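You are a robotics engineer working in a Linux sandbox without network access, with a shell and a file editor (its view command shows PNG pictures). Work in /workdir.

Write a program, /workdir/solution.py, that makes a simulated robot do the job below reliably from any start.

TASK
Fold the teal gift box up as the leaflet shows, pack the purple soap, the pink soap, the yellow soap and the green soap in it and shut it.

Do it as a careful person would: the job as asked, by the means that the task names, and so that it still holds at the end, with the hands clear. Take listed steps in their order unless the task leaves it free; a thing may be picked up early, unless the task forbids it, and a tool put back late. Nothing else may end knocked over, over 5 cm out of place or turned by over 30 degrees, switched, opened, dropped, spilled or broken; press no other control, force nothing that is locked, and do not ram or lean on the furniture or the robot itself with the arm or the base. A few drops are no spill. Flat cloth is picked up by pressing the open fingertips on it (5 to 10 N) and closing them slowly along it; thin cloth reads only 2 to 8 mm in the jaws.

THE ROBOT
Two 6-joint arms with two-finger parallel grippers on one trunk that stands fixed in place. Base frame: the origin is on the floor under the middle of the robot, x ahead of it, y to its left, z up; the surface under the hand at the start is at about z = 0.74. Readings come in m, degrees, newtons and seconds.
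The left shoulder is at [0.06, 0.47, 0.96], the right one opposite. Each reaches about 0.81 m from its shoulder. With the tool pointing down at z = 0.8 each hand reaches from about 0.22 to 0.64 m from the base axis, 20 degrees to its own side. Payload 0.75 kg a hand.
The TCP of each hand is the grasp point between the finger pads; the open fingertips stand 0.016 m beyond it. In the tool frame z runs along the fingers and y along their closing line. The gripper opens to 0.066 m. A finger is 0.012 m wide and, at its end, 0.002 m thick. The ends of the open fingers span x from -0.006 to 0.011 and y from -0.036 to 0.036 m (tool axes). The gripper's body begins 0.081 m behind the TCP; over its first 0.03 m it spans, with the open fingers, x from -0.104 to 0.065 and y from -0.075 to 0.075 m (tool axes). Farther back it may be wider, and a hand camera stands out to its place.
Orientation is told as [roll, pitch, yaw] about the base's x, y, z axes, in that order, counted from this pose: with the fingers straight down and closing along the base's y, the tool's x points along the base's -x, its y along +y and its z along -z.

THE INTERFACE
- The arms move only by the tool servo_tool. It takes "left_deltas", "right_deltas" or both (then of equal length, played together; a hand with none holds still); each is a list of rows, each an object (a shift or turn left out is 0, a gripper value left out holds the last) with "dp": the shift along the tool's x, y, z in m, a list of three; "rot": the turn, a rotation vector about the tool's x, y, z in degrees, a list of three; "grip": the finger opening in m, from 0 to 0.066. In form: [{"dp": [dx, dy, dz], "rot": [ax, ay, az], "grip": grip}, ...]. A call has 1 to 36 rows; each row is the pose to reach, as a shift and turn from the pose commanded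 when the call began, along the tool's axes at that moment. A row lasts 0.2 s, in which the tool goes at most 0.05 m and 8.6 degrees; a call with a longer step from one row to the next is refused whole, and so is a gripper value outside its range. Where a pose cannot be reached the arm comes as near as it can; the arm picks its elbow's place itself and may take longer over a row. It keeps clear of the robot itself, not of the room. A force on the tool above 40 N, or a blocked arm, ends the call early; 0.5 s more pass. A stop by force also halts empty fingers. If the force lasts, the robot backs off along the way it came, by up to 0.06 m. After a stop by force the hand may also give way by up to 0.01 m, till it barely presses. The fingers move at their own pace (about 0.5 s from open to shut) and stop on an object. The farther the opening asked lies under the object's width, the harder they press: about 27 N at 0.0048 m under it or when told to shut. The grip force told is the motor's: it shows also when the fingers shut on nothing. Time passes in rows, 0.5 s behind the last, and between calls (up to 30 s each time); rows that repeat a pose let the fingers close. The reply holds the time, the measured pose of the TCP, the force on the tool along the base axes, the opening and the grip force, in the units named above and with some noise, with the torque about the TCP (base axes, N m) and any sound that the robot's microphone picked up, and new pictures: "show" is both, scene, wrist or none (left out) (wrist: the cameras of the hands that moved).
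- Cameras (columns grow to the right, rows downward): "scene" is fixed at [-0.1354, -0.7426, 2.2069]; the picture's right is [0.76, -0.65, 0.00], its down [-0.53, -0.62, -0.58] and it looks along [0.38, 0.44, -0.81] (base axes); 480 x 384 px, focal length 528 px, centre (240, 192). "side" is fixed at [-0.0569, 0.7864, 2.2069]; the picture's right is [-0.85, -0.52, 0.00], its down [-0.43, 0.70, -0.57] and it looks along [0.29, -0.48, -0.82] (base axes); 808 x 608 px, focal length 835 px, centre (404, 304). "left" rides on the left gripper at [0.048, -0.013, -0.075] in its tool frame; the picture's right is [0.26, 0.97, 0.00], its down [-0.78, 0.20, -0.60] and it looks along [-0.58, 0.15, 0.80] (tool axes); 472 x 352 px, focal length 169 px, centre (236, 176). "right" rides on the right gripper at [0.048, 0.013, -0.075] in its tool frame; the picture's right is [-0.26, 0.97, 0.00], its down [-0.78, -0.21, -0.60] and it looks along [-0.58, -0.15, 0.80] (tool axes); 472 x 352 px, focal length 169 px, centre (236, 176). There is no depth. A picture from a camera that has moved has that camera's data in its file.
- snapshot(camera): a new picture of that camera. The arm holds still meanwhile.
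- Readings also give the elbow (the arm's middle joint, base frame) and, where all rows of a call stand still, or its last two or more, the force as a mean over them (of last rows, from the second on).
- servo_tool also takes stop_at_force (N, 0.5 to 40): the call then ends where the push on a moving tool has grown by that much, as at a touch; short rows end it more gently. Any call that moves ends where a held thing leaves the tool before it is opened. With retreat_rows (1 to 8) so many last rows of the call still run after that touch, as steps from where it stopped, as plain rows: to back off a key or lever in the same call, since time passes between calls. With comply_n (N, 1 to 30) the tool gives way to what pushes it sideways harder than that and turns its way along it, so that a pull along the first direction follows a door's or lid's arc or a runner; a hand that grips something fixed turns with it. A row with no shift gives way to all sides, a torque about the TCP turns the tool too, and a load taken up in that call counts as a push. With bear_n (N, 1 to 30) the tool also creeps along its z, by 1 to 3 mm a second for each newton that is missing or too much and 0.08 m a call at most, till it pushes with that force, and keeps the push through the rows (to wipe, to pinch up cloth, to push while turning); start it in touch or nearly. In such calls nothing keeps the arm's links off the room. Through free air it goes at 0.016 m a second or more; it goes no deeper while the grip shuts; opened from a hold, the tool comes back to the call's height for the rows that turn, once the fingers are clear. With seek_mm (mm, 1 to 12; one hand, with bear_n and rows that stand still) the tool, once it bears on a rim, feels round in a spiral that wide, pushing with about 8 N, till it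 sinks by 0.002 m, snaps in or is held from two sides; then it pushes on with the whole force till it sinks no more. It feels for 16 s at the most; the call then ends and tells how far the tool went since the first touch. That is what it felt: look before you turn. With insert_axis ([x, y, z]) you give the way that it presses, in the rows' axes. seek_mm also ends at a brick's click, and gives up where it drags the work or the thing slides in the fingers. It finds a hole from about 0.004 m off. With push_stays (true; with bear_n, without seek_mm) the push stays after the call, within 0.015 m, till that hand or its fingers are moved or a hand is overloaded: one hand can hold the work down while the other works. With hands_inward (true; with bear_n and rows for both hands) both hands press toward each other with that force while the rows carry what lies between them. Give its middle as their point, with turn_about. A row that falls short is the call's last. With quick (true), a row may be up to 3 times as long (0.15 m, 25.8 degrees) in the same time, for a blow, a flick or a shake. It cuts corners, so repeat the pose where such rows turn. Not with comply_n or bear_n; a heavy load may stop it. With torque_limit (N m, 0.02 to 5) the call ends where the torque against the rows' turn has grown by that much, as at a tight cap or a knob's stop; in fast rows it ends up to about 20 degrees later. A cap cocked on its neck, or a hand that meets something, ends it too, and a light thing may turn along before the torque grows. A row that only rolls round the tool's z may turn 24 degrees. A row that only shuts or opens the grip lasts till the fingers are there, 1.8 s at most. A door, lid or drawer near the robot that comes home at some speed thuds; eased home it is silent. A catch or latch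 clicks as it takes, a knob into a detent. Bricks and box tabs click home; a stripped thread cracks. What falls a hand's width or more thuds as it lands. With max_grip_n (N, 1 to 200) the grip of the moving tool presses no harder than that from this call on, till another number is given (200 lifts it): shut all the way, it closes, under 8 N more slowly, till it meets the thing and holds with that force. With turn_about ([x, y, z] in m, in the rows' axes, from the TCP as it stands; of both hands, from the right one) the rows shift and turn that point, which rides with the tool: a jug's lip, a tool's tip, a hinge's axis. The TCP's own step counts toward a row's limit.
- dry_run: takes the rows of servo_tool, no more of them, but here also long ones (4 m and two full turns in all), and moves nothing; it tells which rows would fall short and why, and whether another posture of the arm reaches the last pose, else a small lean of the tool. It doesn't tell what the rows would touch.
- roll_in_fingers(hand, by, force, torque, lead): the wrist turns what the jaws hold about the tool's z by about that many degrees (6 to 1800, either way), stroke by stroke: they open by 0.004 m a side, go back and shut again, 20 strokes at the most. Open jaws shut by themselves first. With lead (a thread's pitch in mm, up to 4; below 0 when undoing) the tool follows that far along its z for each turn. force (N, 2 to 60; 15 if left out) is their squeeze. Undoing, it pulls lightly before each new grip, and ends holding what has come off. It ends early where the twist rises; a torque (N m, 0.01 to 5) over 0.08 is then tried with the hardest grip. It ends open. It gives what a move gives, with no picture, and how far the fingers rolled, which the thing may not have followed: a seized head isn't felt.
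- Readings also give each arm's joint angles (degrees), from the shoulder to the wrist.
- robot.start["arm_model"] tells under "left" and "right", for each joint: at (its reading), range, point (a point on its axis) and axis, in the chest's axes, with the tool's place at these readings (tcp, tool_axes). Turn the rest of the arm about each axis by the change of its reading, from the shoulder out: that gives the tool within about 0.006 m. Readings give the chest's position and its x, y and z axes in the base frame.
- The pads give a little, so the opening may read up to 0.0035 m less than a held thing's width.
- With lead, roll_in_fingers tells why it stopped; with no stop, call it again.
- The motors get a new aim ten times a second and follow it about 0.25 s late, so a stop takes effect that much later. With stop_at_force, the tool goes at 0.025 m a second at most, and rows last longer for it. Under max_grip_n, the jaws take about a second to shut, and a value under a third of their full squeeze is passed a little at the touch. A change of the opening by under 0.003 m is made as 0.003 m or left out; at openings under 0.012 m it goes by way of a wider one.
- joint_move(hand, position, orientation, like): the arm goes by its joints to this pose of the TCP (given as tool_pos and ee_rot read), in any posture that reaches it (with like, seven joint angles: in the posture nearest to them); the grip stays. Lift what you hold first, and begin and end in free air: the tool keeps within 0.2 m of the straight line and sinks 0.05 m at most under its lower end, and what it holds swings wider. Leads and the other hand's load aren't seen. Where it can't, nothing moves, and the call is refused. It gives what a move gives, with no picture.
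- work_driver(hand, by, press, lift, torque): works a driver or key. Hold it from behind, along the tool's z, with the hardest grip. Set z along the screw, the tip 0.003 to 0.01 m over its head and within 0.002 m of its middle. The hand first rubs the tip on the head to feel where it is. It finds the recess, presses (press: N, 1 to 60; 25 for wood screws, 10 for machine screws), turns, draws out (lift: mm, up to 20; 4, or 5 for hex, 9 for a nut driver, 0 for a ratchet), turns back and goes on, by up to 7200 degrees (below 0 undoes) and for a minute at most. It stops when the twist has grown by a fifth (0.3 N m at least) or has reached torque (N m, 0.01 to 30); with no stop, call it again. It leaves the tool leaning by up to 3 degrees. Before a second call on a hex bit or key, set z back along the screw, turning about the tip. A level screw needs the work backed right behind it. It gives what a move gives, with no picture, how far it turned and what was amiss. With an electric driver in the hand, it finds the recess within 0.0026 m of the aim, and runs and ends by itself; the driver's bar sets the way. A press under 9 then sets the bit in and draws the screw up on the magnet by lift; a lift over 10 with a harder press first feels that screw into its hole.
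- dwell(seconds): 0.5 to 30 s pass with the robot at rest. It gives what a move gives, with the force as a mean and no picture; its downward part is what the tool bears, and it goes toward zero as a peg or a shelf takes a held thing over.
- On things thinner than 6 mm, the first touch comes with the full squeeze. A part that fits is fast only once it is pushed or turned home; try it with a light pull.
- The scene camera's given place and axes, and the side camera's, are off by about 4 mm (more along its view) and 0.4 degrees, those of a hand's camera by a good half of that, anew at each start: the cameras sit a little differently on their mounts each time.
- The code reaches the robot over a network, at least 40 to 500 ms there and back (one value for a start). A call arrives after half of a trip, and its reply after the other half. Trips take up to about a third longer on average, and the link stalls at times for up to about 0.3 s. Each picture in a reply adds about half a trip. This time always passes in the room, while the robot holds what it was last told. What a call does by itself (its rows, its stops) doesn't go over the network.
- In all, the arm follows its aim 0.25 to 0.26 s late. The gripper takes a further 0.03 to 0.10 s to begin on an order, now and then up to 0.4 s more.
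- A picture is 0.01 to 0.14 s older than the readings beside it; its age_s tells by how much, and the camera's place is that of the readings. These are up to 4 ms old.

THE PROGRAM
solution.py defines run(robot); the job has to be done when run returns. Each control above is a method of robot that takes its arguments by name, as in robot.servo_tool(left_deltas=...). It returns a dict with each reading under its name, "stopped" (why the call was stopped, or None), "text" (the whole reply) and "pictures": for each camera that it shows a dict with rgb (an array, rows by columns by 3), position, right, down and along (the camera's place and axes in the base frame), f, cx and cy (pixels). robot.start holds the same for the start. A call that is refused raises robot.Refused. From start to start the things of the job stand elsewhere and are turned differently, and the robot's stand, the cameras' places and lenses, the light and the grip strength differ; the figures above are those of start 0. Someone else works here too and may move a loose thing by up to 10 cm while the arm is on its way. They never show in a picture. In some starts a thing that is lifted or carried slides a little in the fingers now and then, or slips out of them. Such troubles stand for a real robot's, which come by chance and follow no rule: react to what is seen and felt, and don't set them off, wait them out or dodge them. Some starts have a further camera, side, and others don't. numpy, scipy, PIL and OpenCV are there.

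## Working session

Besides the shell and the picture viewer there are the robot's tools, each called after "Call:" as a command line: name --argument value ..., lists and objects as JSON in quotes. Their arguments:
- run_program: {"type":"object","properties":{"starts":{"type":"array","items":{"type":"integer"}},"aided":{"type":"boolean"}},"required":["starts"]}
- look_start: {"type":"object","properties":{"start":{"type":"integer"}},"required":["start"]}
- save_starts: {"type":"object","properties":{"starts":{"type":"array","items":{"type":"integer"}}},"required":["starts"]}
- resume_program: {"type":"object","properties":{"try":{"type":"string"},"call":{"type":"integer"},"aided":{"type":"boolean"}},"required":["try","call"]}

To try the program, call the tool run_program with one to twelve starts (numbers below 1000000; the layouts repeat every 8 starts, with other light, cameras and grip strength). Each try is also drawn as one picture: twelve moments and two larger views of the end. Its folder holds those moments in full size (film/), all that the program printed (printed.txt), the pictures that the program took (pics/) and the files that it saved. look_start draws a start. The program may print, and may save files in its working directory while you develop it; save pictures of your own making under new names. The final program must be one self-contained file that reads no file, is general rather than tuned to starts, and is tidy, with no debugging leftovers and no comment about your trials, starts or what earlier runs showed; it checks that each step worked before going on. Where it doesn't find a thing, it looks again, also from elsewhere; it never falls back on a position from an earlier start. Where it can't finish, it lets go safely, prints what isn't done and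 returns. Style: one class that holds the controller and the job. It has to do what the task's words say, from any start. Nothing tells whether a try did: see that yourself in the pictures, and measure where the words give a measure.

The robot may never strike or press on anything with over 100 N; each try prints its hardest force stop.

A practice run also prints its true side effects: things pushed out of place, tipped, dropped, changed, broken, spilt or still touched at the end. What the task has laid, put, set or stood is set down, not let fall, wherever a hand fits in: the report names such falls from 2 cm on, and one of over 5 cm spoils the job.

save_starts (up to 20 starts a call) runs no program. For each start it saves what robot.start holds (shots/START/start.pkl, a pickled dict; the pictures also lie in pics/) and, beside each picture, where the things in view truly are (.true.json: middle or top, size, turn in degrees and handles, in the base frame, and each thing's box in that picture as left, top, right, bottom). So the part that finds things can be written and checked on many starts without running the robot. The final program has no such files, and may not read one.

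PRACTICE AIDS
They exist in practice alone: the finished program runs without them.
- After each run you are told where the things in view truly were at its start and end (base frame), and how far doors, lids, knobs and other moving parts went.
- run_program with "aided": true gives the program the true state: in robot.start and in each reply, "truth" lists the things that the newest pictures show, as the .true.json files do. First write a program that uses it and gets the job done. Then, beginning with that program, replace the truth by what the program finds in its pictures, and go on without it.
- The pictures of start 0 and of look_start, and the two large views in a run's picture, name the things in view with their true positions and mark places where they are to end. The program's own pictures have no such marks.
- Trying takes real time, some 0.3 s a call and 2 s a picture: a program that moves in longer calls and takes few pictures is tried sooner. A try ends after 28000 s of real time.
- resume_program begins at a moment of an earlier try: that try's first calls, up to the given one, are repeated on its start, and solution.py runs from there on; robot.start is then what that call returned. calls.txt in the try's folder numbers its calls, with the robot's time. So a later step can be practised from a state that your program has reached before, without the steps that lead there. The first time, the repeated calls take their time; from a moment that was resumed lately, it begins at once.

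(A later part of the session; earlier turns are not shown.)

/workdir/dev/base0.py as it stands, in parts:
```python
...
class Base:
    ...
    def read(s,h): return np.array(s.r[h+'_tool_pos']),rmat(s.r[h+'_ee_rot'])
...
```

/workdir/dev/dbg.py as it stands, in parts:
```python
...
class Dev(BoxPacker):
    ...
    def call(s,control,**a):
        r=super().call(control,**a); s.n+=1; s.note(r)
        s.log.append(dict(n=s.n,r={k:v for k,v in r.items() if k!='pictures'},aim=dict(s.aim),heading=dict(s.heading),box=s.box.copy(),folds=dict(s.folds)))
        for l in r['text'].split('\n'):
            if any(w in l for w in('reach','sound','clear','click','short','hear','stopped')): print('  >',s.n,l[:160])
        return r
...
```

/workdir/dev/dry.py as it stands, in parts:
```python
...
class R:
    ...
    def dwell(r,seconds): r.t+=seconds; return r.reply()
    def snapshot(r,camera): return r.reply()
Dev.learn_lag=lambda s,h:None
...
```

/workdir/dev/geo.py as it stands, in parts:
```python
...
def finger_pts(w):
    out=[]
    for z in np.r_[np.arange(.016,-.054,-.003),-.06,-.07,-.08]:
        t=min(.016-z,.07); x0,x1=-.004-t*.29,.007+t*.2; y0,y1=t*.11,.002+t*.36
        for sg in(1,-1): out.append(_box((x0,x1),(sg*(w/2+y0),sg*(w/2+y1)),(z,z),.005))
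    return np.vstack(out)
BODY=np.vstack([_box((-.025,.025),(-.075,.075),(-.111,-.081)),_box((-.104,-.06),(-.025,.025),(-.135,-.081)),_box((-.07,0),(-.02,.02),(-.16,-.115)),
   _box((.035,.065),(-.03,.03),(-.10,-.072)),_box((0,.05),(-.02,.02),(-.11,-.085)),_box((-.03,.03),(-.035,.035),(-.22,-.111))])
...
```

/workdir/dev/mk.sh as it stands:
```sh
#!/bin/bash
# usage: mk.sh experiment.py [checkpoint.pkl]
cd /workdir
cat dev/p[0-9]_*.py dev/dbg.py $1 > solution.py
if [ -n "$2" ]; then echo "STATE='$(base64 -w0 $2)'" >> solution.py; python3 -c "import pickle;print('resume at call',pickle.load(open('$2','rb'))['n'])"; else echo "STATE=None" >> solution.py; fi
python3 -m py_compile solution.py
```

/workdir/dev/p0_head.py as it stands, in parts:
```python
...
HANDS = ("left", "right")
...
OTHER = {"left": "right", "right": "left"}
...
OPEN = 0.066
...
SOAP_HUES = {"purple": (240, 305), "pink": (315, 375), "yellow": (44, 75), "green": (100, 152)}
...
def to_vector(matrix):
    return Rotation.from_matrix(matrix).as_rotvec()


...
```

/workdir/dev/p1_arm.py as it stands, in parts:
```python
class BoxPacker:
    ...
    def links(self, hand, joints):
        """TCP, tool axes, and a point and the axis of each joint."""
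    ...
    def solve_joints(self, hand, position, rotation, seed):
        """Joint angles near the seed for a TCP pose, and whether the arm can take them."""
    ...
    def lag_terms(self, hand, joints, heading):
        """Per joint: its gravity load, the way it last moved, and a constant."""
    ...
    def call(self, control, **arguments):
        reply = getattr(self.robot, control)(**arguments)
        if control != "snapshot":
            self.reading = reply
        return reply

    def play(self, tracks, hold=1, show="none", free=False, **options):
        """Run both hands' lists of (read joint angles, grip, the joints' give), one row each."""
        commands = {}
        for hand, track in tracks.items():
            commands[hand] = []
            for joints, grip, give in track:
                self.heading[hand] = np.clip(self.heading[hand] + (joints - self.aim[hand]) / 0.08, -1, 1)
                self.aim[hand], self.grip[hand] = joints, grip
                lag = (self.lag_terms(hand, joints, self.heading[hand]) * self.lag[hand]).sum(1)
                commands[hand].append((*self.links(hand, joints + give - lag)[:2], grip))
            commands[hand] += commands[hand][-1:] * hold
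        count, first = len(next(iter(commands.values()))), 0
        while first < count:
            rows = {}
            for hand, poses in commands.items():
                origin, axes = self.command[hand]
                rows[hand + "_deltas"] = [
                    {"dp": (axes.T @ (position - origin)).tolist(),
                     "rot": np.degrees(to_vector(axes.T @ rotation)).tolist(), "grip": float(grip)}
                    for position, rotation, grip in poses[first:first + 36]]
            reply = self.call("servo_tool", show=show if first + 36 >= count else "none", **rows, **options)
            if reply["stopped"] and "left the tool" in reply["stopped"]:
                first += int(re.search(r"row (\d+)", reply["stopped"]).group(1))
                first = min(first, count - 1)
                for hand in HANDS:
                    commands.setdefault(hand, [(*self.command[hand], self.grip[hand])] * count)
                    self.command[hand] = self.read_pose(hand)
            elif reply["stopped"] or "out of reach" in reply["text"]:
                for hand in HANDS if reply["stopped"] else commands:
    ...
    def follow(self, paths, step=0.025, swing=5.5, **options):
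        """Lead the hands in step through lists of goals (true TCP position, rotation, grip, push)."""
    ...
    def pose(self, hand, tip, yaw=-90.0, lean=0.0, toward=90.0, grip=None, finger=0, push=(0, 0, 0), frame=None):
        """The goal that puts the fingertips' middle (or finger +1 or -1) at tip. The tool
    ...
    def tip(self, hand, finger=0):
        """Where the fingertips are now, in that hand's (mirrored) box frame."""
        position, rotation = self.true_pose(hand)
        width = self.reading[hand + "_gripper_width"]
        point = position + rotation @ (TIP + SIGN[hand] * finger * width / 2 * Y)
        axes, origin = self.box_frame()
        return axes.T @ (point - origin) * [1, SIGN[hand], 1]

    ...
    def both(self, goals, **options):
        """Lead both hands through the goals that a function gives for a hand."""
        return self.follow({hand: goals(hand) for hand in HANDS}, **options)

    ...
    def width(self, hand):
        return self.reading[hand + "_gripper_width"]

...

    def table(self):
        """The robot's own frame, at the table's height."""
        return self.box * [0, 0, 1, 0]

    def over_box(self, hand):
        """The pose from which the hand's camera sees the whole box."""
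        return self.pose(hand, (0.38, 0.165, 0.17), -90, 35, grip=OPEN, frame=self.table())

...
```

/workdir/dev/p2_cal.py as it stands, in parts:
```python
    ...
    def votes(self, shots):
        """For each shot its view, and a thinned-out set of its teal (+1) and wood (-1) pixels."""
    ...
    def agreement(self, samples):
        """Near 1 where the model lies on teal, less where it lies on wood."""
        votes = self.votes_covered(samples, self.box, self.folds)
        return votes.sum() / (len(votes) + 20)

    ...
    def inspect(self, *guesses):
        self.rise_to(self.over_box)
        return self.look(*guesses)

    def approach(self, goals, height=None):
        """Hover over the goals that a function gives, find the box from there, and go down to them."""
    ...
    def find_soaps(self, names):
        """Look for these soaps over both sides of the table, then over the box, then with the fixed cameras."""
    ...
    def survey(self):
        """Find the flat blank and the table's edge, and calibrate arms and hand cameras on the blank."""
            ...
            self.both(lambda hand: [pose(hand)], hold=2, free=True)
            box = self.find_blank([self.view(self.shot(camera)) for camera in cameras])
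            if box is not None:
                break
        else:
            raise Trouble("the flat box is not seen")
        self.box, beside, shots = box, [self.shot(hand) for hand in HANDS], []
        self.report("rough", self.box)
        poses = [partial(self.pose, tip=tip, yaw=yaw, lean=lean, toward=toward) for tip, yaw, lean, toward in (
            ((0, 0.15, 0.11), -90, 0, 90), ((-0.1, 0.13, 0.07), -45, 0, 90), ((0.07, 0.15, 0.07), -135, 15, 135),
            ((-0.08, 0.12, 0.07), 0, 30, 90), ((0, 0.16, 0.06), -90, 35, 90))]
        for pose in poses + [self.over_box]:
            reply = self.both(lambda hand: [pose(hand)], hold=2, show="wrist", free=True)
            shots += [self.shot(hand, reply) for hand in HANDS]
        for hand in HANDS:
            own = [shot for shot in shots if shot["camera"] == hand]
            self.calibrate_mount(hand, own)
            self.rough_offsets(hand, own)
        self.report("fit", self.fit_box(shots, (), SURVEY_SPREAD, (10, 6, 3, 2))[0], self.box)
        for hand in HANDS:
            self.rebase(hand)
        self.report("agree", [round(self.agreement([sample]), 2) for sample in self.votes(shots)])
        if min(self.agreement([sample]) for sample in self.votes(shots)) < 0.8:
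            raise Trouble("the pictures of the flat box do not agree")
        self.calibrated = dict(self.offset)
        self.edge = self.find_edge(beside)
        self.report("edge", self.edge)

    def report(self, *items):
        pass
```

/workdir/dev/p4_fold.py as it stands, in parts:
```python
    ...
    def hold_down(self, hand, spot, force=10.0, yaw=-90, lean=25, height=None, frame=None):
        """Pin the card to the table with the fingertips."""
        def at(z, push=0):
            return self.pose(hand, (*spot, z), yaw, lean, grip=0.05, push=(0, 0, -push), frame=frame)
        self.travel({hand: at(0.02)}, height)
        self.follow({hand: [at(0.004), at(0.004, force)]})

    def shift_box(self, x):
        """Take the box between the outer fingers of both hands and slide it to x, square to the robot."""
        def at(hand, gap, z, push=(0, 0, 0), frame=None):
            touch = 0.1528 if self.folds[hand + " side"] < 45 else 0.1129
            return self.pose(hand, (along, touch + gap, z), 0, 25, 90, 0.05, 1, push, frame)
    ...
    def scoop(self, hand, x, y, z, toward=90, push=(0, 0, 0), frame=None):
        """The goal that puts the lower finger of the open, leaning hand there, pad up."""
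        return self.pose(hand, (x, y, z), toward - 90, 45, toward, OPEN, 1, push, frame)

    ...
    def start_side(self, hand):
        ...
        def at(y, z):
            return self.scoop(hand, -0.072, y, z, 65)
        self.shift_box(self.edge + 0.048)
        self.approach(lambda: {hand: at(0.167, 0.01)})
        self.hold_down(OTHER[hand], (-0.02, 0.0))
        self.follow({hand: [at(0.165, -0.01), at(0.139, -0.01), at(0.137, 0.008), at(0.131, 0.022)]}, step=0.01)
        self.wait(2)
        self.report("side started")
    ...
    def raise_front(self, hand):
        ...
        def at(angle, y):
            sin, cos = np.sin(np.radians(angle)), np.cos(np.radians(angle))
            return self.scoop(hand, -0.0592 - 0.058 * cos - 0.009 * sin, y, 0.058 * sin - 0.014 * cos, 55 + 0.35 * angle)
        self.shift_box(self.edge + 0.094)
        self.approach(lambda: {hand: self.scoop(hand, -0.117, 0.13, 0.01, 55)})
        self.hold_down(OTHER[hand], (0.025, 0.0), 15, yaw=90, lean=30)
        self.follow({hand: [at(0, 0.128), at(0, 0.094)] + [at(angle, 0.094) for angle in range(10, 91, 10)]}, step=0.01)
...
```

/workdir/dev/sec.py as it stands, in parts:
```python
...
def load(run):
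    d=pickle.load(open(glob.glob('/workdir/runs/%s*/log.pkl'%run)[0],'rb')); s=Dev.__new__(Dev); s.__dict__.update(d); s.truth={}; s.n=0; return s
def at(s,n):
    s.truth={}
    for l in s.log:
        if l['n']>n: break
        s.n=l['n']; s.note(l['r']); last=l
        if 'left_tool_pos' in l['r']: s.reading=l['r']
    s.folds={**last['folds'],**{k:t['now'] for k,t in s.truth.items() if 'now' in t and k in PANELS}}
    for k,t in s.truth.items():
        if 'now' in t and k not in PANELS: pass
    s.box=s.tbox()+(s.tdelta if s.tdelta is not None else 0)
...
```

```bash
        self.folds.update(dict.fromkeys([name for name in PANELS if "side" in name or name in ("front", "top", "inner")], 90))

    def fold_flaps(self):
        for hand in HANDS:
            self.fold({hand + " wing": 95}, 12, self.fold_flap, hand, hand + " wing", 165)
        self.fold({"tuck": 72}, 15, self.fold_flap, "right", "tuck", 130)

    def fold_back(self):
        self.fold({"back": 45}, 15, self.raise_back)

    def shut(self):
        self.fold({"back": 87, "lid": 93, "tuck": 86}, 12, self.shut_lid)

    def stages(self):
        return (("find the box and the soaps", self.prepare), ("fold the sides up", self.fold_sides),
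                ("fold the ears in", self.fold_all_ears), ("fold the front wall up", self.fold_front),
                ("roll the inner wall over", self.lock), ("fold the lid's flaps", self.fold_flaps),
                ("fold the back wall up", self.fold_back), ("pack the soaps", self.pack), ("shut the lid", self.shut))
EOF
python3 - <<'EOF'
p='/workdir/dev/dbg.py'; s=open(p).read()
a=s.index("    def look(s,"); b=s.index("    def ft(s")
s=s[:a]+'''    def look(s,*g):
        if s.dry:
            if g: s.folds.update(g[0])
            return [None]
        b=s.box.copy(); r=super().look(*g)
        e=''
        if s.truth:
            if not hasattr(s,'tdelta'): s.tdelta=s.box-s.tbox(); print('tdelta',s.tdelta)
            e=(s.box-s.tbox()-s.tdelta)*[1000,1000,1000,1]; e[3]=(e[3]+180)%360-180; e='err %s'%e[[0,1,3]].round(1)
        fr=[f.name for f in traceback.extract_stack()]; tag=fr[-2][:3]+':'+fr[-3]
        print(s.n,tag,'a%.2f n%d'%(s.report_fit[0],s.report_fit[1][0]),'mv',((s.box-b)*[1000,1000,1000,1])[[0,1,3]].round().astype(int),e,' '.join('%s=%.0f~%.0f(%s)'%(ab(n),s.folds[n],sd,s.truth.get(n,{}).get('now')) for n,sd in zip(g[0] if g else (),s.report_fit[1][1][4:])))
        return r
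    def find_soap(s,n,shots):
        if s.dry: return True
        r=super().find_soap(n,shots); t=s.truth.get(n+' soap'); e=''
        if t and r and hasattr(s,'tdelta'):
            e=(s.soaps[n]-s.soap(n))*[1000,1000,0,1]; e[3]=(e[3]+90)%180-90; e='err %s'%e[[0,1,3]].round().astype(int)
        if len(shots)==1 or not r or s.report_soap<.45 or n not in s.told: print(s.n,n,'%.2f'%s.report_soap,s.soaps.get(n),e)
        s.told=s.told|{n}
        return r
    told=set()
    def survey(s):
        if s.dry: return
        super().survey()
        if s.truth: s.tdelta=s.box-s.tbox(); print('tdelta',s.tdelta,'true edge',s.edge-s.tdelta[0])
    def check_grip(s,*a):
        if not s.dry: super().check_grip(*a)
'''+s[b:]
s=s.replace("class Dev(BoxPacker):","def ab(n): return ''.join(w[0] for w in n.split()) if ' ' in n else n\nclass Dev(BoxPacker):")
s=s.replace("if s.dry: return\n        if len(a)==1 and s.truth: s.tr(a[0])\n        else: print(s.n,*a)","if s.dry: return\n        if len(a)==1 and s.truth: s.tr(a[0])\n        else: print(s.n,*a)")
s=s.replace("            if 'calibrated' not in d","            s.robot.start['pictures']=dict.fromkeys(d.get('cams',('scene',)))\n            if 'calibrated' not in d")
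s=s.replace("        d={k:v for k,v in s.__dict__.items()","        s.cams=list(s.robot.start['pictures']); d={k:v for k,v in s.__dict__.items()")
s=s.replace("def run(robot):","""def job(s,first=0,last=8):
    for i,(n,f) in list(enumerate(s.stages()))[first:last+1]:
        f(); s.ck(str(i+1)); s.done=i+1
import builtins,io
_out=[]
def print(*a):
    t=' '.join(str(x) for x in a); _out.append(t)
    if 'clearances' in globals() or VERBOSE or any(w in t for w in('stopped in','Trouble','Error','SUMMARY',': the ')) and 'left the tool' not in t: builtins.print(t[-250:])
VERBOSE=False
def run(robot):""")
s=s.replace("    except Exception: print(traceback.format_exc()[-900:])","""    except Exception: print(traceback.format_exc()[-1500:])
    if not s.dry:
        print('SUMMARY done',getattr(s,'done',0),'calls',s.n,' '.join('%s=%.0f'%(ab(n),t['now']) for n,t in sorted(s.truth.items()) if 'now' in t)); open('out.txt','w').write('\\n'.join(_out)+'\\n')""")
open(p,'w').write(s)
EOF
cat > dev/e24.py <<'EOF'
def main(s):
    if s.dry:
        s.box=np.array([.39,.03,.74,20]); s.edge=.241; s.folds=dict.fromkeys(PANELS,0.); s.packed={}
        s.soaps={n:np.array([*p,.74,a]) for n,p,a in(('purple',(.305,.28),5),('pink',(.61,.29),-33),('yellow',(.30,-.25),-40),('green',(.616,-.274),40))}
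        s.find_soaps=lambda n:s.rise_to(s.over_side); s.in_box_frame0=s.in_box_frame
        ps=s.pack_soap
        def pk(n,slot): ps(n,slot); s.soaps[n]=s.box+[.004,slot,0,0]
        pk.__name__='pk'; s.pack_soap=pk
    job(s)
EOF
dev/mk.sh dev/e24.py runs/004_start5/ck_cal.pkl && python3 dev/dry.py
```

```text
resume at call 8
  !! call 18 travel approach {'left stand': -2}
  !! call 21 start_side attempt {'left stand': -9}
  !! call 24 rise_to inspect {'right finger/base': 9}
  !! call 26 travel approach {'right stand': -2}
  !! call 29 start_side attempt {'right stand': -9}
  !! call 32 rise_to inspect {'left finger/base': 8}
  !! call 44 rise_to inspect {'right finger/base': 9}
  !! call 56 rise_to inspect {'left finger/base': 8}
  !! call 58 travel approach {'left finger/left side': 11}
  !! call 64 travel approach {'left stand': 8}
  !! call 73 travel approach {'right stand': 8}
  !! call 82 travel approach {'left stand': 7}
  !! call 85 hold_down raise_front {'right body/right side': 4}
  !! call 86 raise_front attempt {'left stand': -3}
  !! call 89 rise_to inspect {'right finger/base': 9}
  !! call 92 travel approach {'right finger/right side': 11}
  !! call 103 travel approach {'left stand': 10}
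  !! call 122 travel approach {'hands': 9}
  !! call 129 rise_to inspect {'left finger/top': 8, 'right finger/top': 9}
  !! call 150 rise_to inspect {'right finger/lid': 9}
  !! call 170 rise_to inspect {'left finger/lid': 10}
  !! call 190 rise_to inspect {'left finger/lid': 8}
  !! call 206 rise_to inspect {'left finger/base': 8}
  !! call 210 take_tray move_tray {'left body/left wing': 1}
  !! call 269 steer shut_lid {'right body/tuck': 2}
  !! call 270 steer shut_lid {'right body/lid': 1}
  !! call 271 steer shut_lid {'right body/left wing': 2}
  !! call 272 steer shut_lid {'right body/tuck': 3}
  !! call 277 steer shut_lid {'right body/lid': 2, 'right body/tuck': 1}
  !! call 279 steer shut_lid {'hands': 10}
dry: calls 284 time 919
```

```bash
cd /workdir && printf 'def main(s):\n    job(s)\n' > dev/full.py && dev/mk.sh dev/full.py
```

```text
(no output)
```

Call:
run_program --starts '[4]' --aided true

```text
start 4: the program ran to its end; ended at 95 s after 36 calls; force stops 0; side effects: none; picture: runs/055_start4/film.png
truly, at the start (base frame, m): teal gift box middle [0.387, 0.028, 0.741], turned -59.0 degrees; purple soap middle [0.434, 0.323, 0.749], turned -83.0 degrees; teal gift box inside top [0.388, 0.029, 0.743], turned -59.0 degrees; pink soap middle [0.551, 0.316, 0.749], turned -103.0 degrees; yellow soap middle [0.508, -0.168, 0.749], turned -112.0 degrees; green soap middle [0.603, -0.264, 0.749], turned -54.0 degrees; teal gift box right front ear middle [0.386, -0.127, 0.741], turned to 0.0 degrees (shut 90.0, open 0.0); teal gift box front wall middle [0.319, -0.014, 0.741], turned to -0.0 degrees (shut 90.0, open 0.0); teal gift box wall top middle [0.298, -0.026, 0.741], turned to -0.0 degrees (shut 90.0, open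 0.0); teal gift box inner wall middle [0.278, -0.038, 0.741], turned to -0.0 degrees (shut 90.0, open 0.0); teal gift box right side middle [0.456, -0.085, 0.741], turned to 0.0 degrees (shut 90.0, open 0.0); teal gift box right back ear middle [0.523, -0.043, 0.741], turned to 0.0 degrees (shut 90.0, open 0.0); teal gift box back wall middle [0.455, 0.07, 0.741], turned to -0.0 degrees (shut 90.0, open 0.0); teal gift box left side middle [0.318, 0.141, 0.741], turned to 0.0 degrees (shut 90.0, open 0.0); teal gift box left back ear middle [0.385, 0.182, 0.741], turned to 0.0 degrees (shut 90.0, open 0.0); teal gift box left front ear middle [0.249, 0.098, 0.741], turned to -0.0 degrees (shut 90.0, open 0.0)
truly, at the end (base frame, m): teal gift box middle [0.387, 0.028, 0.741], turned -59.0 degrees; purple soap middle [0.434, 0.323, 0.749], turned -83.0 degrees; teal gift box inside top [0.388, 0.029, 0.743], turned -59.0 degrees; pink soap middle [0.551, 0.316, 0.749], turned -103.0 degrees; yellow soap middle [0.508, -0.168, 0.749], turned -112.0 degrees; green soap middle [0.603, -0.264, 0.749], turned -54.0 degrees; teal gift box right front ear middle [0.386, -0.127, 0.741], turned to 0.0 degrees (shut 90.0, open 0.0); teal gift box left front ear middle [0.249, 0.098, 0.741], turned to -0.0 degrees (shut 90.0, open 0.0); teal gift box right side middle [0.456, -0.085, 0.741], turned to 0.0 degrees (shut 90.0, open 0.0); teal gift box left side middle [0.318, 0.141, 0.741], turned to 0.0 degrees (shut 90.0, open 0.0); teal gift box wall top middle [0.298, -0.026, 0.741], turned to -0.0 degrees (shut 90.0, open 0.0); teal gift box front wall middle [0.319, -0.014, 0.741], turned to -0.0 degrees (shut 90.0, open 0.0); teal gift box inner wall middle [0.278,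 -0.038, 0.741], turned to -0.0 degrees (shut 90.0, open 0.0); teal gift box right back ear middle [0.523, -0.043, 0.741], turned to 0.0 degrees (shut 90.0, open 0.0); teal gift box left back ear middle [0.385, 0.182, 0.741], turned to 0.0 degrees (shut 90.0, open 0.0); teal gift box back wall middle [0.455, 0.07, 0.741], turned to -0.0 degrees (shut 90.0, open 0.0)
truly, parts that move: teal gift box right front ear turns from 90 (shut) to 0 (open) degrees: 0 at the start, 0 to 0 on the way, 0 at the end; teal gift box front wall turns from 90 (shut) to 0 (open) degrees: -0 at the start, -0 to -0 on the way, -0 at the end; teal gift box wall top turns from 90 (shut) to 0 (open) degrees: -0 at the start, -0 to -0 on the way, -0 at the end; teal gift box inner wall turns from 90 (shut) to 0 (open) degrees: -0 at the start, -0 to -0 on the way, -0 at the end; teal gift box right side turns from 90 (shut) to 0 (open) degrees: 0 at the start, 0 to 0 on the way, 0 at the end; teal gift box right back ear turns from 90 (shut) to 0 (open) degrees: 0 at the start, 0 to 0 on the way, 0 at the end; teal gift box back wall turns from 90 (shut) to 0 (open) degrees: -0 at the start, -0 to -0 on the way, -0 at the end; teal gift box left side turns from 90 (shut) to 0 (open) degrees: 0 at the start, 0 to 0 on the way, 0 at the end
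survey: the left hand cannot reach [0.283 0.174 0.814]
  > 21 left hand out of reach, approached as far as the arm can: row 26 (row 26: the arm would meet the robot's body; short by 0.006 m and 6.0 degrees)
survey: the arm was stopped: out of reach
  > 33 left hand out of reach, approached as far as the arm can: row 26 (row 26: the arm would meet the robot's body; short by 0.004 m and 4.0 degrees)
survey: the arm was stopped: out of reach
n main
    job(s)
    ~~~^^^
  File "solution.py", line 1419, in job
    f(); s.ck(str(i+1)); s.done=i+1
    ~^^
  File "solution.py", line 1279, in prepare
    raise Trouble("the flat box is not found")
<run_path>.Trouble: the flat box is not found

SUMMARY done 0 calls 36 back=-0 front=-0 inner=-0 lbe=0 lfe=-0 ls=0 lw=0 lid=-0 rbe=0 rfe=0 rs=0 rw=0 top=-0 tuck=0
```

```bash
cd /workdir && python3 - <<'EOF'
p='dev/p2_cal.py'; s=open(p).read()
s=s.replace("""        poses = [partial(self.pose, tip=tip, yaw=yaw, lean=lean, toward=toward) for tip, yaw, lean, toward in (
""","""        frame = np.array([max(box[0], 0.39), 0.5 * box[1], box[2], 0])
        poses = [partial(self.pose, tip=tip, yaw=yaw, lean=lean, toward=toward, frame=frame) for tip, yaw, lean, toward in (
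""")
open(p,'w').write(s)
EOF
cat > dev/e25.py <<'EOF'
VERBOSE=True
def main(s):
    s.both(lambda h:[s.over_box(h)],free=True)
    def ok(h,g):
        o,A=s.command[h]; mid=(g[0]+[.04,0,.1],g[1])
        rows=[{"dp":(A.T@(p-o)).tolist(),"rot":np.degrees(to_vector(A.T@R)).tolist(),"grip":.066} for p,R in (mid,g[:2])]
        r=s.robot.dry_run(**{h+'_deltas':rows}); s.txt=r['text']
        return 'short' not in r['text'] or 'no row' in r['text'].lower()
    print(ok('left',s.scoop('left',.3,.15,0,65,frame=s.table())),s.txt[:200]); print(ok('left',s.scoop('left',.15,.15,0,65,frame=s.table())),s.txt[:200])
    for h in HANDS:
      for name,f in [('sc%d l%d z%g'%(t,l,z),lambda x,t=t,z=z,l=l:s.pose(h,(x,.14,z),t-90,l,t,OPEN,1,frame=s.table())) for t,l,z in((65,45,-.01),(65,45,.02),(55,45,-.01),(45,45,-.01),(90,45,0))]+[('ear',lambda x:s.pose(h,(x,.115,.018),-180,0,0,.04,frame=s.table())),('hold',lambda x:s.pose(h,(x,0,0),-90,25,90,.05,frame=s.table()))]:
        lo,hi=.17,.27
        for _ in range(6):
            m=(lo+hi)/2
            if ok(h,f(m)): hi=m
            else: lo=m
        print(h,name,round(hi,4))
    try: s.survey()
    except Trouble as t: print(t)
    s.find_soaps(list(SOAP_HUES)); s.inspect()
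    for h in HANDS:
        g=s.scoop(h,.217,.14,-.01,65,frame=s.table()); q=s.solve_joints(h,g[0],g[1],s.goal[h][4])[0]; p,R=s.links(h,q-s.offset[h])[:2]; print(h,'cmd-true',(p-g[0])*1000,np.degrees(to_vector(R@g[1].T)))
EOF
dev/mk.sh dev/e25.py
```

```text
(no output)
```

Call:
run_program --starts '[4]' --aided true

```text
start 4: the program ran to its end; ended at 76 s after 104 calls; force stops 0; side effects: none; picture: runs/056_start4/film.png
truly, at the start (base frame, m): teal gift box middle [0.387, 0.028, 0.741], turned -59.0 degrees; purple soap middle [0.434, 0.323, 0.749], turned -83.0 degrees; teal gift box inside top [0.388, 0.029, 0.743], turned -59.0 degrees; pink soap middle [0.551, 0.316, 0.749], turned -103.0 degrees; yellow soap middle [0.508, -0.168, 0.749], turned -112.0 degrees; green soap middle [0.603, -0.264, 0.749], turned -54.0 degrees; teal gift box right front ear middle [0.386, -0.127, 0.741], turned to 0.0 degrees (shut 90.0, open 0.0); teal gift box front wall middle [0.319, -0.014, 0.741], turned to -0.0 degrees (shut 90.0, open 0.0); teal gift box wall top middle [0.298, -0.026, 0.741], turned to -0.0 degrees (shut 90.0, open 0.0); teal gift box inner wall middle [0.278, -0.038, 0.741], turned to -0.0 degrees (shut 90.0, open 0.0); teal gift box right side middle [0.456, -0.085, 0.741], turned to 0.0 degrees (shut 90.0, open 0.0); teal gift box right back ear middle [0.523, -0.043, 0.741], turned to 0.0 degrees (shut 90.0, open 0.0); teal gift box back wall middle [0.455, 0.07, 0.741], turned to -0.0 degrees (shut 90.0, open 0.0); teal gift box left side middle [0.318, 0.141, 0.741], turned to 0.0 degrees (shut 90.0, open 0.0); teal gift box left back ear middle [0.385, 0.182, 0.741], turned to 0.0 degrees (shut 90.0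, open 0.0); teal gift box left front ear middle [0.249, 0.098, 0.741], turned to -0.0 degrees (shut 90.0, open 0.0)
truly, at the end (base frame, m): teal gift box middle [0.387, 0.028, 0.741], turned -59.0 degrees; purple soap middle [0.434, 0.323, 0.749], turned -83.0 degrees; teal gift box inside top [0.388, 0.029, 0.743], turned -59.0 degrees; pink soap middle [0.551, 0.316, 0.749], turned -103.0 degrees; yellow soap middle [0.508, -0.168, 0.749], turned -112.0 degrees; green soap middle [0.603, -0.264, 0.749], turned -54.0 degrees; teal gift box left back ear middle [0.385, 0.182, 0.741], turned to 0.0 degrees (shut 90.0, open 0.0); teal gift box right front ear middle [0.386, -0.127, 0.741], turned to 0.0 degrees (shut 90.0, open 0.0); teal gift box left side middle [0.318, 0.141, 0.741], turned to 0.0 degrees (shut 90.0, open 0.0); teal gift box left lid wing middle [0.457, 0.214, 0.741], turned to 0.0 degrees (shut 90.0, open 0.0); teal gift box right side middle [0.456, -0.085, 0.741], turned to 0.0 degrees (shut 90.0, open 0.0); teal gift box back wall middle [0.455, 0.07, 0.741], turned to -0.0 degrees (shut 90.0, open 0.0); teal gift box left front ear middle [0.249, 0.098, 0.741], turned to -0.0 degrees (shut 90.0, open 0.0); teal gift box lid middle [0.518, 0.109, 0.741], turned to -0.0 degrees (shut 90.0, open 0.0); teal gift box wall top middle [0.298, -0.026, 0.741], turned to -0.0 degrees (shut 90.0, open 0.0); teal gift box inner wall middle [0.278, -0.038, 0.741], turned to -0.0 degrees (shut 90.0, open 0.0)
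truly, parts that move: teal gift box right front ear turns from 90 (shut) to 0 (open) degrees: 0 at the start, 0 to 0 on the way, 0 at the end; teal gift box front wall turns from 90 (shut) to 0 (open) degrees: -0 at the start, -0 to -0 on the way, -0 at the end; teal gift box wall top turns from 90 (shut) to 0 (open) degrees: -0 at the start, -0 to -0 on the way, -0 at the end; teal gift box inner wall turns from 90 (shut) to 0 (open) degrees: -0 at the start, -0 to -0 on the way, -0 at the end; teal gift box right side turns from 90 (shut) to 0 (open) degrees: 0 at the start, 0 to 0 on the way, 0 at the end; teal gift box right back ear turns from 90 (shut) to 0 (open) degrees: 0 at the start, 0 to 0 on the way, 0 at the end; teal gift box back wall turns from 90 (shut) to 0 (open) degrees: -0 at the start, -0 to -0 on the way, -0 at the end; teal gift box left side turns from 90 (shut) to 0 (open) degrees: 0 at the start, 0 to 0 on the way, 0 at the end
True every row is in reach
False left hand would fall short: row 2 (row 2: the arm would meet the robot's body; short by 0.087 m and 0.0 degrees; no clear posture reaches the last pose from here)
left sc65 l45 z-0.01 0.2138
left sc65 l45 z0.02 0.2028
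left sc55 l45 z-0.01 0.2091
left sc45 l45 z-0.01 0.2138
left sc90 l45 z0 0.2028
left ear 0.2028
left hold 0.2497
right sc65 l45 z-0.01 0.2138
right sc65 l45 z0.02 0.2028
right sc55 l45 z-0.01 0.2091
right sc45 l45 z-0.01 0.2138
right sc90 l45 z0 0.2028
right ear 0.2028
right hold 0.2497
6 rough [ 0.372  0.032  0.74  32.   ]
12 fit 2378 [ 0.3847  0.0213  0.7392 30.6287]
12 agree [np.float64(0.99), np.float64(0.98), np.float64(0.98), np.float64(0.97), np.float64(0.99), np.float64(0.98), np.float64(0.99), np.float64(0.98), np.float64(0.98), np.float64(0.97), np.float64(0.99), np.float64(0.97)]
12 edge 0.24565497592541496
tdelta [-0.0022 -0.0067 -0.0008 -0.814 ] true edge 0.24782758865621074
15 purple 0.54 [0.439  0.3145 0.7392 3.    ] err [ 7 -2 -4]
15 pink 0.64 [  0.555    0.307    0.7392 -15.    ] err [ 6 -2 -2]
15 yellow 0.58 [  0.505   -0.1725   0.7392 -18.    ] err [-1  2  4]
15 green 0.58 [ 0.598  -0.273   0.7392 36.    ] err [-3 -2  0]
18 ins:main a0.99 n462 mv [0 0 0] err [ 0.4 -0.2 -0.1] 
left cmd-true [11.5478 -2.9376  9.491 ] [-1.8758  3.7637  5.3451]
right cmd-true [ 6.5335  2.854  -0.1389] [ 0.9121 -3.5934  1.0256]
SUMMARY done 0 calls 18 back=-0 front=-0 inner=-0 lbe=0 lfe=-0 ls=0 lw=0 lid=-0 rbe=0 rfe=0 rs=0 top=-0 tuck=0
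```

```bash
cd /workdir && cat > /tmp/w.py <<'EOF'
import glob
src=''.join(open(f).read() for f in sorted(glob.glob('/workdir/dev/p[0-9]_*.py'))); exec(src); exec(open('/workdir/dev/geo.py').read())
s=BoxPacker.__new__(BoxPacker); s.box=np.zeros(4); s.grip={'left':OPEN}
F=finger_pts(OPEN)
for t in (75,65,55,45):
  o=[]
  for l in (35,45,55):
    for z in (-.009,):
        p,R,_,_=s.pose('left',(0,0,z),t-90,l,t,OPEN,1); P=F@R.T+p; B=BODY@R.T+p; A=np.vstack([P,B])
        d=P[P[:,2]<0][:,0].max(); k=-A[A[:,2]<.1][:,0].min()
        o.append('l%d d%.0f k%.0f bz%.0f'%(l,d*1e3,k*1e3,B[:,2].min()*1e3))
  print(t,' | '.join(o))
EOF
python3 /tmp/w.py
```

```text
75 l35 d13 k62 bz46 | l45 d17 k57 bz30 | l55 d25 k52 bz12
65 l35 d15 k58 bz46 | l45 d20 k50 bz30 | l55 d31 k42 bz12
55 l35 d16 k53 bz46 | l45 d22 k42 bz30 | l55 d35 k31 bz12
45 l35 d17 k46 bz46 | l45 d23 k38 bz30 | l55 d38 k31 bz12
```

```bash
cd /workdir && python3 - <<'EOF'
p='dev/p1_arm.py'; s=open(p).read()
old=s[s.index("            rows = {}\n"):s.index("            reply = self.call(\"servo_tool\"")]
s=s.replace(old,'''            rows = {hand + "_deltas": self.rows(hand, poses[first:first + 36]) for hand, poses in commands.items()}
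''')
s=s.replace('''    def play(self, tracks,''','''    def rows(self, hand, poses):
        origin, axes = self.command[hand]
        return [{"dp": (axes.T @ (position - origin)).tolist(), "rot": np.degrees(to_vector(axes.T @ rotation)).tolist(),
                 "grip": float(grip)} for position, rotation, grip in poses]

    def play(self, tracks,''')
s=s.replace('''    def table(self):''','''    def room_missing(self, hand, goal):
        """How far a goal has to move away from the robot's body before the arm will take it."""
        poses = []
        for shift in (0.05 * X + 0.1 * Z, 0.05 * X, -0.003 * X):
            joints = self.solve_joints(hand, goal[0] + shift, goal[1], self.goal[hand][4])[0] - self.offset[hand]
            sag = (self.lag_terms(hand, joints, np.zeros(6)) * self.lag[hand]).sum(1)
            poses.append((*self.links(hand, joints - sag)[:2], OPEN))
        short = re.search(r"short by ([\\d.]+) m", self.robot.dry_run(**{hand + "_deltas": self.rows(hand, poses)})["text"])
        return float(short.group(1)) if short else 0.0

    def table(self):''')
open(p,'w').write(s)
p='dev/p4_fold.py'; s=open(p).read()
s=s.replace('''            return self.scoop(hand, -0.072, y, z, 65)
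        self.shift_box(self.edge + 0.048)
        self.approach(lambda: {hand: at(0.167, 0.01)})
        self.hold_down(OTHER[hand], (-0.02, 0.0))
        self.follow({hand: [at(0.165, -0.01), at(0.139, -0.01), at(0.137, 0.008), at(0.131, 0.022)]}, step=0.01)
''','''            return self.scoop(hand, x, y, z, 55)
        self.shift_box(self.edge + 0.048)
        x = self.edge - 0.026 - self.box[0]
        x += max(self.room_missing(hand, at(y, -0.009)) for y in (0.165, 0.139))
        self.report("finger at", x, x + self.box[0] - self.edge)
        self.approach(lambda: {hand: at(0.167, 0.01)})
        self.hold_down(OTHER[hand], (-0.005, 0.0))
        self.follow({hand: [at(0.165, -0.009), at(0.139, -0.009), at(0.137, 0.008), at(0.131, 0.022)]}, step=0.01)
''')
s=s.replace('''            return self.scoop(hand, -0.0592 - 0.058 * cos - 0.009 * sin, y, 0.058 * sin - 0.014 * cos, 55 + 0.35 * angle)
        self.shift_box(self.edge + 0.094)
        self.approach(lambda: {hand: self.scoop(hand, -0.117, 0.13, 0.01, 55)})
''','''            return self.scoop(hand, -0.0592 - radius * cos - 0.009 * sin, y, 0.058 * sin - 0.014 * cos, 55 + 0.35 * angle)
        self.shift_box(self.edge + 0.094)
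        radius = self.box[0] - 0.0592 - (self.edge - 0.026)
        radius -= max(self.room_missing(hand, at(0, y)) for y in (0.128, 0.094))
        self.report("radius", radius)
        self.approach(lambda: {hand: self.scoop(hand, -0.0592 - radius, 0.13, 0.01, 55)})
''')
open(p,'w').write(s)
p='dev/p2_cal.py'; s=open(p).read()
s=s.replace("[round(self.agreement([sample]), 2) for sample in self.votes(shots)]","min(self.agreement([sample]) for sample in self.votes(shots))")
open(p,'w').write(s)
p='dev/dry.py'; s=open(p).read()
s=s.replace("    def snapshot(","    def dry_run(r,**k): return dict(text='')\n    def snapshot(")
open(p,'w').write(s)
EOF
dev/mk.sh dev/full.py
```

```text
(no output)
```

Call:
run_program --starts '[4]' --aided true

```text
start 4: the program ran to its end; ended at 303 s after 143 calls; force stops 3, the hardest at 50 N; side effects: none; picture: runs/057_start4/film.png
truly, at the start (base frame, m): teal gift box middle [0.387, 0.028, 0.741], turned -59.0 degrees; purple soap middle [0.434, 0.323, 0.749], turned -83.0 degrees; teal gift box inside top [0.388, 0.029, 0.743], turned -59.0 degrees; pink soap middle [0.551, 0.316, 0.749], turned -103.0 degrees; yellow soap middle [0.508, -0.168, 0.749], turned -112.0 degrees; green soap middle [0.603, -0.264, 0.749], turned -54.0 degrees; teal gift box right front ear middle [0.386, -0.127, 0.741], turned to 0.0 degrees (shut 90.0, open 0.0); teal gift box front wall middle [0.319, -0.014, 0.741], turned to -0.0 degrees (shut 90.0, open 0.0); teal gift box wall top middle [0.298, -0.026, 0.741], turned to -0.0 degrees (shut 90.0, open 0.0); teal gift box inner wall middle [0.278, -0.038, 0.741], turned to -0.0 degrees (shut 90.0, open 0.0); teal gift box right side middle [0.456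, -0.085, 0.741], turned to 0.0 degrees (shut 90.0, open 0.0); teal gift box right back ear middle [0.523, -0.043, 0.741], turned to 0.0 degrees (shut 90.0, open 0.0); teal gift box back wall middle [0.455, 0.07, 0.741], turned to -0.0 degrees (shut 90.0, open 0.0); teal gift box left side middle [0.318, 0.141, 0.741], turned to 0.0 degrees (shut 90.0, open 0.0); teal gift box left back ear middle [0.385, 0.182, 0.741], turned to 0.0 degrees (shut 90.0, open 0.0); teal gift box left front ear middle [0.249, 0.098, 0.741], turned to -0.0 degrees (shut 90.0, open 0.0)
truly, at the end (base frame, m): teal gift box middle [0.293, 0.011, 0.742], turned -90.0 degrees; purple soap middle [0.434, 0.323, 0.749], turned -83.0 degrees; teal gift box inside top [0.294, 0.011, 0.743], turned -90.0 degrees; pink soap middle [0.551, 0.316, 0.749], turned -103.0 degrees; yellow soap middle [0.5, -0.242, 0.749], turned -90.0 degrees; green soap middle [0.603, -0.264, 0.749], turned -54.0 degrees; teal gift box left back ear middle [0.372, 0.141, 0.75], turned to 0.0 degrees (shut 90.0, open 0.0); teal gift box right back ear middle [0.372, -0.121, 0.742], turned to 0.0 degrees (shut 90.0, open 0.0); teal gift box left lid wing middle [0.449, 0.133, 0.742], turned to 0.0 degrees (shut 90.0, open 0.0); teal gift box left side middle [0.293, 0.141, 0.75], turned to 23.4 degrees (shut 90.0, open 0.0); teal gift box right lid wing middle [0.449, -0.111, 0.742], turned to 0.0 degrees (shut 90.0, open 0.0); teal gift box right side middle [0.293, -0.121, 0.742], turned to -0.0 degrees (shut 90.0, open 0.0); teal gift box left front ear middle [0.211, 0.141, 0.75], turned to 1.0 degrees (shut 90.0, open 0.0); teal gift box back wall middle [0.372, 0.011, 0.742], turned to -0.0 degrees (shut 90.0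, open 0.0); teal gift box lid middle [0.447, 0.011, 0.742], turned to 0.0 degrees (shut 90.0, open 0.0); teal gift box right front ear middle [0.211, -0.121, 0.742], turned to 0.0 degrees (shut 90.0, open 0.0)
truly, parts that move: teal gift box right front ear turns from 90 (shut) to 0 (open) degrees: 0 at the start, 0 to 0 on the way, 0 at the end; teal gift box front wall turns from 90 (shut) to 0 (open) degrees: -0 at the start, -0.1 to -0 on the way, -0.1 at the end; teal gift box wall top turns from 90 (shut) to 0 (open) degrees: -0 at the start, -0 to -0 on the way, -0 at the end; teal gift box inner wall turns from 90 (shut) to 0 (open) degrees: -0 at the start, -0 to -0 on the way, -0 at the end; teal gift box right side turns from 90 (shut) to 0 (open) degrees: 0 at the start, -0.1 to 0.1 on the way, -0 at the end; teal gift box right back ear turns from 90 (shut) to 0 (open) degrees: 0 at the start, 0 to 0 on the way, 0 at the end; teal gift box back wall turns from 90 (shut) to 0 (open) degrees: -0 at the start, -0.1 to -0 on the way, -0 at the end; teal gift box left side turns from 90 (shut) to 0 (open) degrees: 0 at the start, -0.1 to 47.1 on the way, 23.4 at the end
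  > 57 stopped in row 5 (right hand): the force on the tool passed its limit at 50 N (the readings are from after the stop); the commanded pose is now the measured one
start_side: the arm was stopped: stopped in row 5 (right hand): the force on the tool passed its limit at 50 N (the readings are from after the stop); the commanded pose is now the measured one
  > 70 stopped in row 6 (right hand): the force on the tool passed its limit at 46 N (the readings are from after the stop); the commanded pose is now the measured one
start_side: the arm was stopped: stopped in row 6 (right hand): the force on the tool passed its limit at 46 N (the readings are from after the stop); the commanded pose is now the measured one
  > 83 stopped in row 5 (right hand): the force on the tool passed its limit at 48 N (the readings are from after the stop); the commanded pose is now the measured one
start_side: the arm was stopped: stopped in row 5 (right hand): the force on the tool passed its limit at 48 N (the readings are from after the stop); the commanded pose is now the measured one
start_side: the box does not slide to its place
^^^^^^^^^^^^^^^^^^^^^^^^^^^^^^^^^^^^^^^^^^^^^^^^^^^^
  File "solution.py", line 1291, in fold
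    raise Trouble("the %s does not stay folded" % " and the ".join(wanted))
<run_path>.Trouble: the right side and the right front ear does not stay folded

SUMMARY done 1 calls 135 back=-0 front=-0 inner=-0 lbe=0 lfe=1 ls=23 lw=0 lid=0 rbe=0 rfe=0 rs=-0 rw=0 top=-0 tuck=0
```

```bash
cd /workdir; cut -c1-170 runs/057_start4/out.txt | head -150
```

```text
5 rough [ 0.372  0.032  0.74  32.   ]
11 fit 2352 [ 0.3846  0.0218  0.7391 30.6811]
11 agree 0.9713467048710601
11 edge 0.24625605304287193
tdelta [-0.0023 -0.0062 -0.0009 -0.7616] true edge 0.2485314608633117
14 purple 0.54 [0.438  0.3145 0.7391 4.5   ] err [ 6 -2 -2]
14 pink 0.65 [  0.556    0.308    0.7391 -15.    ] err [ 7 -2 -2]
14 yellow 0.59 [  0.505   -0.173    0.7391 -18.    ] err [-1  1  4]
14 green 0.58 [ 0.599  -0.271   0.7391 36.    ] err [-2 -1  0]
16 yellow 0.65 [  0.5055  -0.1745   0.7391 -22.5   ] err [0 0 0]
28 ins:prepare a0.99 n457 mv [1 0 0] err [ 0.7 -0.5 -0.1] 
== ck 1 call 28 t 69.4
31 app:shift_box a0.99 n291 mv [-1  0  0] err [ 0.1 -0.1 -0. ] 
38 ins:shift_box a0.99 n383 mv [-2 -1  1] err [-2.6  1.5  0. ] 
38 finger at -0.07202936949268324 -0.025999999999999995
41 app:start_side a0.99 n364 mv [1 0 0] err [-1.8  1.9 -0.1] 
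46 side started | lfe=5 ls=47 | ([0.298, 0.005, 0.741], 1.0, 0) | err L [ 1  4 -3] R [1 0 2] Ft -0.9 -0.3
50 ins:fold a0.99 n393 mv [-1  2  0] err [-3.2  2.4  0.1] ls=25~1(23.3) lfe=12~6(1.1)
50 finger at -0.07226554369889132 -0.025999999999999995
53 app:start_side a0.99 n384 mv [0 0 0] err [-3.1  2.5  0. ] 
  > 57 stopped in row 5 (right hand): the force on the tool passed its limit at 50 N (the readings are from after the stop); the commanded pose is now the measured one
start_side: the arm was stopped: stopped in row 5 (right hand): the force on the tool passed its limit at 50 N (the readings are from after the stop); the commanded pose 
63 ins:fold a0.99 n386 mv [-1 -3  0] err [-2.8  1.7 -0. ] rs=3~1(0.1) rfe=4~3(0.0)
63 finger at -0.07183959486456998 -0.025999999999999995
66 app:start_side a0.99 n379 mv [0 0 0] err [-3.2  1.6 -0. ] 
  > 70 stopped in row 6 (right hand): the force on the tool passed its limit at 46 N (the readings are from after the stop); the commanded pose is now the measured one
start_side: the arm was stopped: stopped in row 6 (right hand): the force on the tool passed its limit at 46 N (the readings are from after the stop); the commanded pose 
76 ins:fold a0.99 n354 mv [-2 -2  0] err [-2.4  1.7 -0. ] rs=2~1(0.1) rfe=2~3(0.0)
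76 finger at -0.07004579862517085 -0.025999999999999995
79 app:start_side a0.99 n363 mv [-1  0  0] err [-3.2  1.8 -0.1] 
  > 83 stopped in row 5 (right hand): the force on the tool passed its limit at 48 N (the readings are from after the stop); the commanded pose is now the measured one
start_side: the arm was stopped: stopped in row 5 (right hand): the force on the tool passed its limit at 48 N (the readings are from after the stop); the commanded pose 
89 ins:fold a0.99 n354 mv [-1 -1  0] err [-2.1  2.7 -0.1] rs=2~1(0.1) rfe=-1~3(0.0)
92 app:shift_box a0.99 n281 mv [0 0 0] err [-2.   2.8 -0.1] 
99 ins:shift_box a0.99 n350 mv [-6  5  0] err [-2.3  2.5 -0.2] 
102 app:shift_box a0.99 n280 mv [0 0 0] err [-2.   2.7 -0.3] 
109 ins:shift_box a0.99 n350 mv [-6 10  0] err [-1.4  2.5 -0.2] 
112 app:shift_box a0.99 n279 mv [0 0 0] err [-1.7  2.9 -0.3] 
119 ins:shift_box a0.98 n353 mv [-6  7  0] err [-1.7  2.3  0.1] 
122 app:shift_box a0.99 n281 mv [0 0 0] err [-1.8  2.5 -0.1] 
129 ins:shift_box a0.99 n350 mv [-5  7 -1] err [-1.7  2.6 -0.1] 
start_side: the box does not slide to its place
135 ins:fold a0.99 n347 mv [0 0 0] err [-2.2  2.6 -0.2] rs=2~1(-0.0) rfe=0~2(0.0)
Traceback (most recent call last):
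  File "solution.py", line 1448, in run
    try: main(s)
         ~~~~^^^
  File "solution.py", line 1454, in main
    job(s)
    ~~~^^^
  File "solution.py", line 1435, in job
    f(); s.ck(str(i+1)); s.done=i+1
    ~^^
  File "solution.py", line 1301, in fold_sides
    self.fold({hand + " side": 19, hand + " front ear": 9}, 10, self.start_side, hand)
    ~~~~~~~~~^^^^^^^^^^^^^^^^^^^^^^^^^^^^^^^^^^^^^^^^^^^^^^^^^^^^^^^^^^^^^^^^^^^^^^^^^
  File "solution.py", line 1291, in fold
    raise Trouble("the %s does not stay folded" % " and the ".join(wanted))
<run_path>.Trouble: the right side and the right front ear does not stay folded

SUMMARY done 1 calls 135 back=-0 front=-0 inner=-0 lbe=0 lfe=1 ls=23 lw=0 lid=0 rbe=0 rfe=0 rs=-0 rw=0 top=-0 tuck=0
```

```bash
cd /workdir && cat > dev/lg.py <<'EOF'
# lg.py run n1,n2,.. : tip (box frame, mirrored), finger +1, force for logged calls
import sys; a=sys.argv; sys.argv=['x']; __name__='lg'; exec(open('/workdir/dev/sec.py').read())
s=load(a[1]); hs=a[3].split(',') if len(a)>3 else HANDS
ns=[int(x) for x in a[2].split(',')] if ',' in a[2] or '-' not in a[2] else range(int(a[2].split('-')[0]),int(a[2].split('-')[1])+1)
for n in ns:
    at(s,n); l=[l for l in s.log if l['n']==n][0]
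    if 'left_tool_pos' not in l['r']: continue
    if 'offset' in l: s.offset=l['offset']
    print(n,*['%s mid%s f1%s w%.1f F%s'%(h[0],(s.tip(h)*1000).round().astype(int),(s.tip(h,1)*1000).round().astype(int),1000*s.width(h),np.round(s.reading[h+'_contact_force']).astype(int)) for h in hs],s.box.round(3))
EOF
sed -i "s/aim=dict(s.aim),heading/offset=dict(s.offset),aim=dict(s.aim),heading/" dev/dbg.py; sed -i "s/^    s.folds={\*\*last\['folds'\]/    s.offset=last.get('offset',s.offset)\n&/" dev/sec.py
python3 dev/lg.py 057 42-46 left; python3 dev/lg.py 057 54,55,56,57,58,70,83 right; python3 dev/sec.py 057 57,70,45 0 -0.08; ls runs/057_start4/film
```

```text
42 l mid[-88 148  35] f1[-75 168  12] w66.0 F[-5  5  6] [ 0.295 -0.003  0.739  0.561]
43 l mid[-87 148  35] f1[-74 167  12] w66.0 F[-5  2  5] [ 0.295 -0.003  0.739  0.561]
44 l mid[-87 147  35] f1[-74 166  12] w66.0 F[-3  3  5] [ 0.296 -0.002  0.739  0.561]
45 l mid[-87 117  42] f1[-74 137  18] w66.0 F[  0   4 -13] [ 0.296 -0.002  0.739  0.561]
46 l mid[-87 116  43] f1[-74 136  20] w66.0 F[  0   3 -11] [ 0.296 -0.002  0.739  0.561]
54 r mid[-89 145  32] f1[-76 164   9] w65.0 F[-3 -4  4] [ 0.296 -0.001  0.739  0.254]
55 r mid[-89 145  32] f1[-76 164  10] w65.0 F[-1 -3  4] [ 0.296 -0.001  0.739  0.254]
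56 r mid[-90 143  32] f1[-77 162  10] w65.0 F[-2 -2  3] [ 0.297 -0.003  0.739  0.561]
57 r mid[-88 138  17] f1[-78 158  -5] w64.4 F[4 0 3] [ 0.297 -0.003  0.739  0.561]
58 r mid[-87 138  17] f1[-76 158  -5] w64.4 F[2 2 0] [ 0.295 -0.003  0.739  0.561]
70 r mid[-88 137  17] f1[-78 157  -6] w64.0 F[ 0 -4  9] [ 0.296 -0.005  0.739  0.561]
83 r mid[-86 141  18] f1[-75 161  -5] w64.4 F[1 0 4] [ 0.294 -0.007  0.739  0.761]
00_0s.png
01_18s.png
02_38s.png
03_58s.png
04_82s.png
05_100s.png
06_129s.png
07_151s.png
08_179s.png
09_219s.png
10_264s.png
11_303s.png
```

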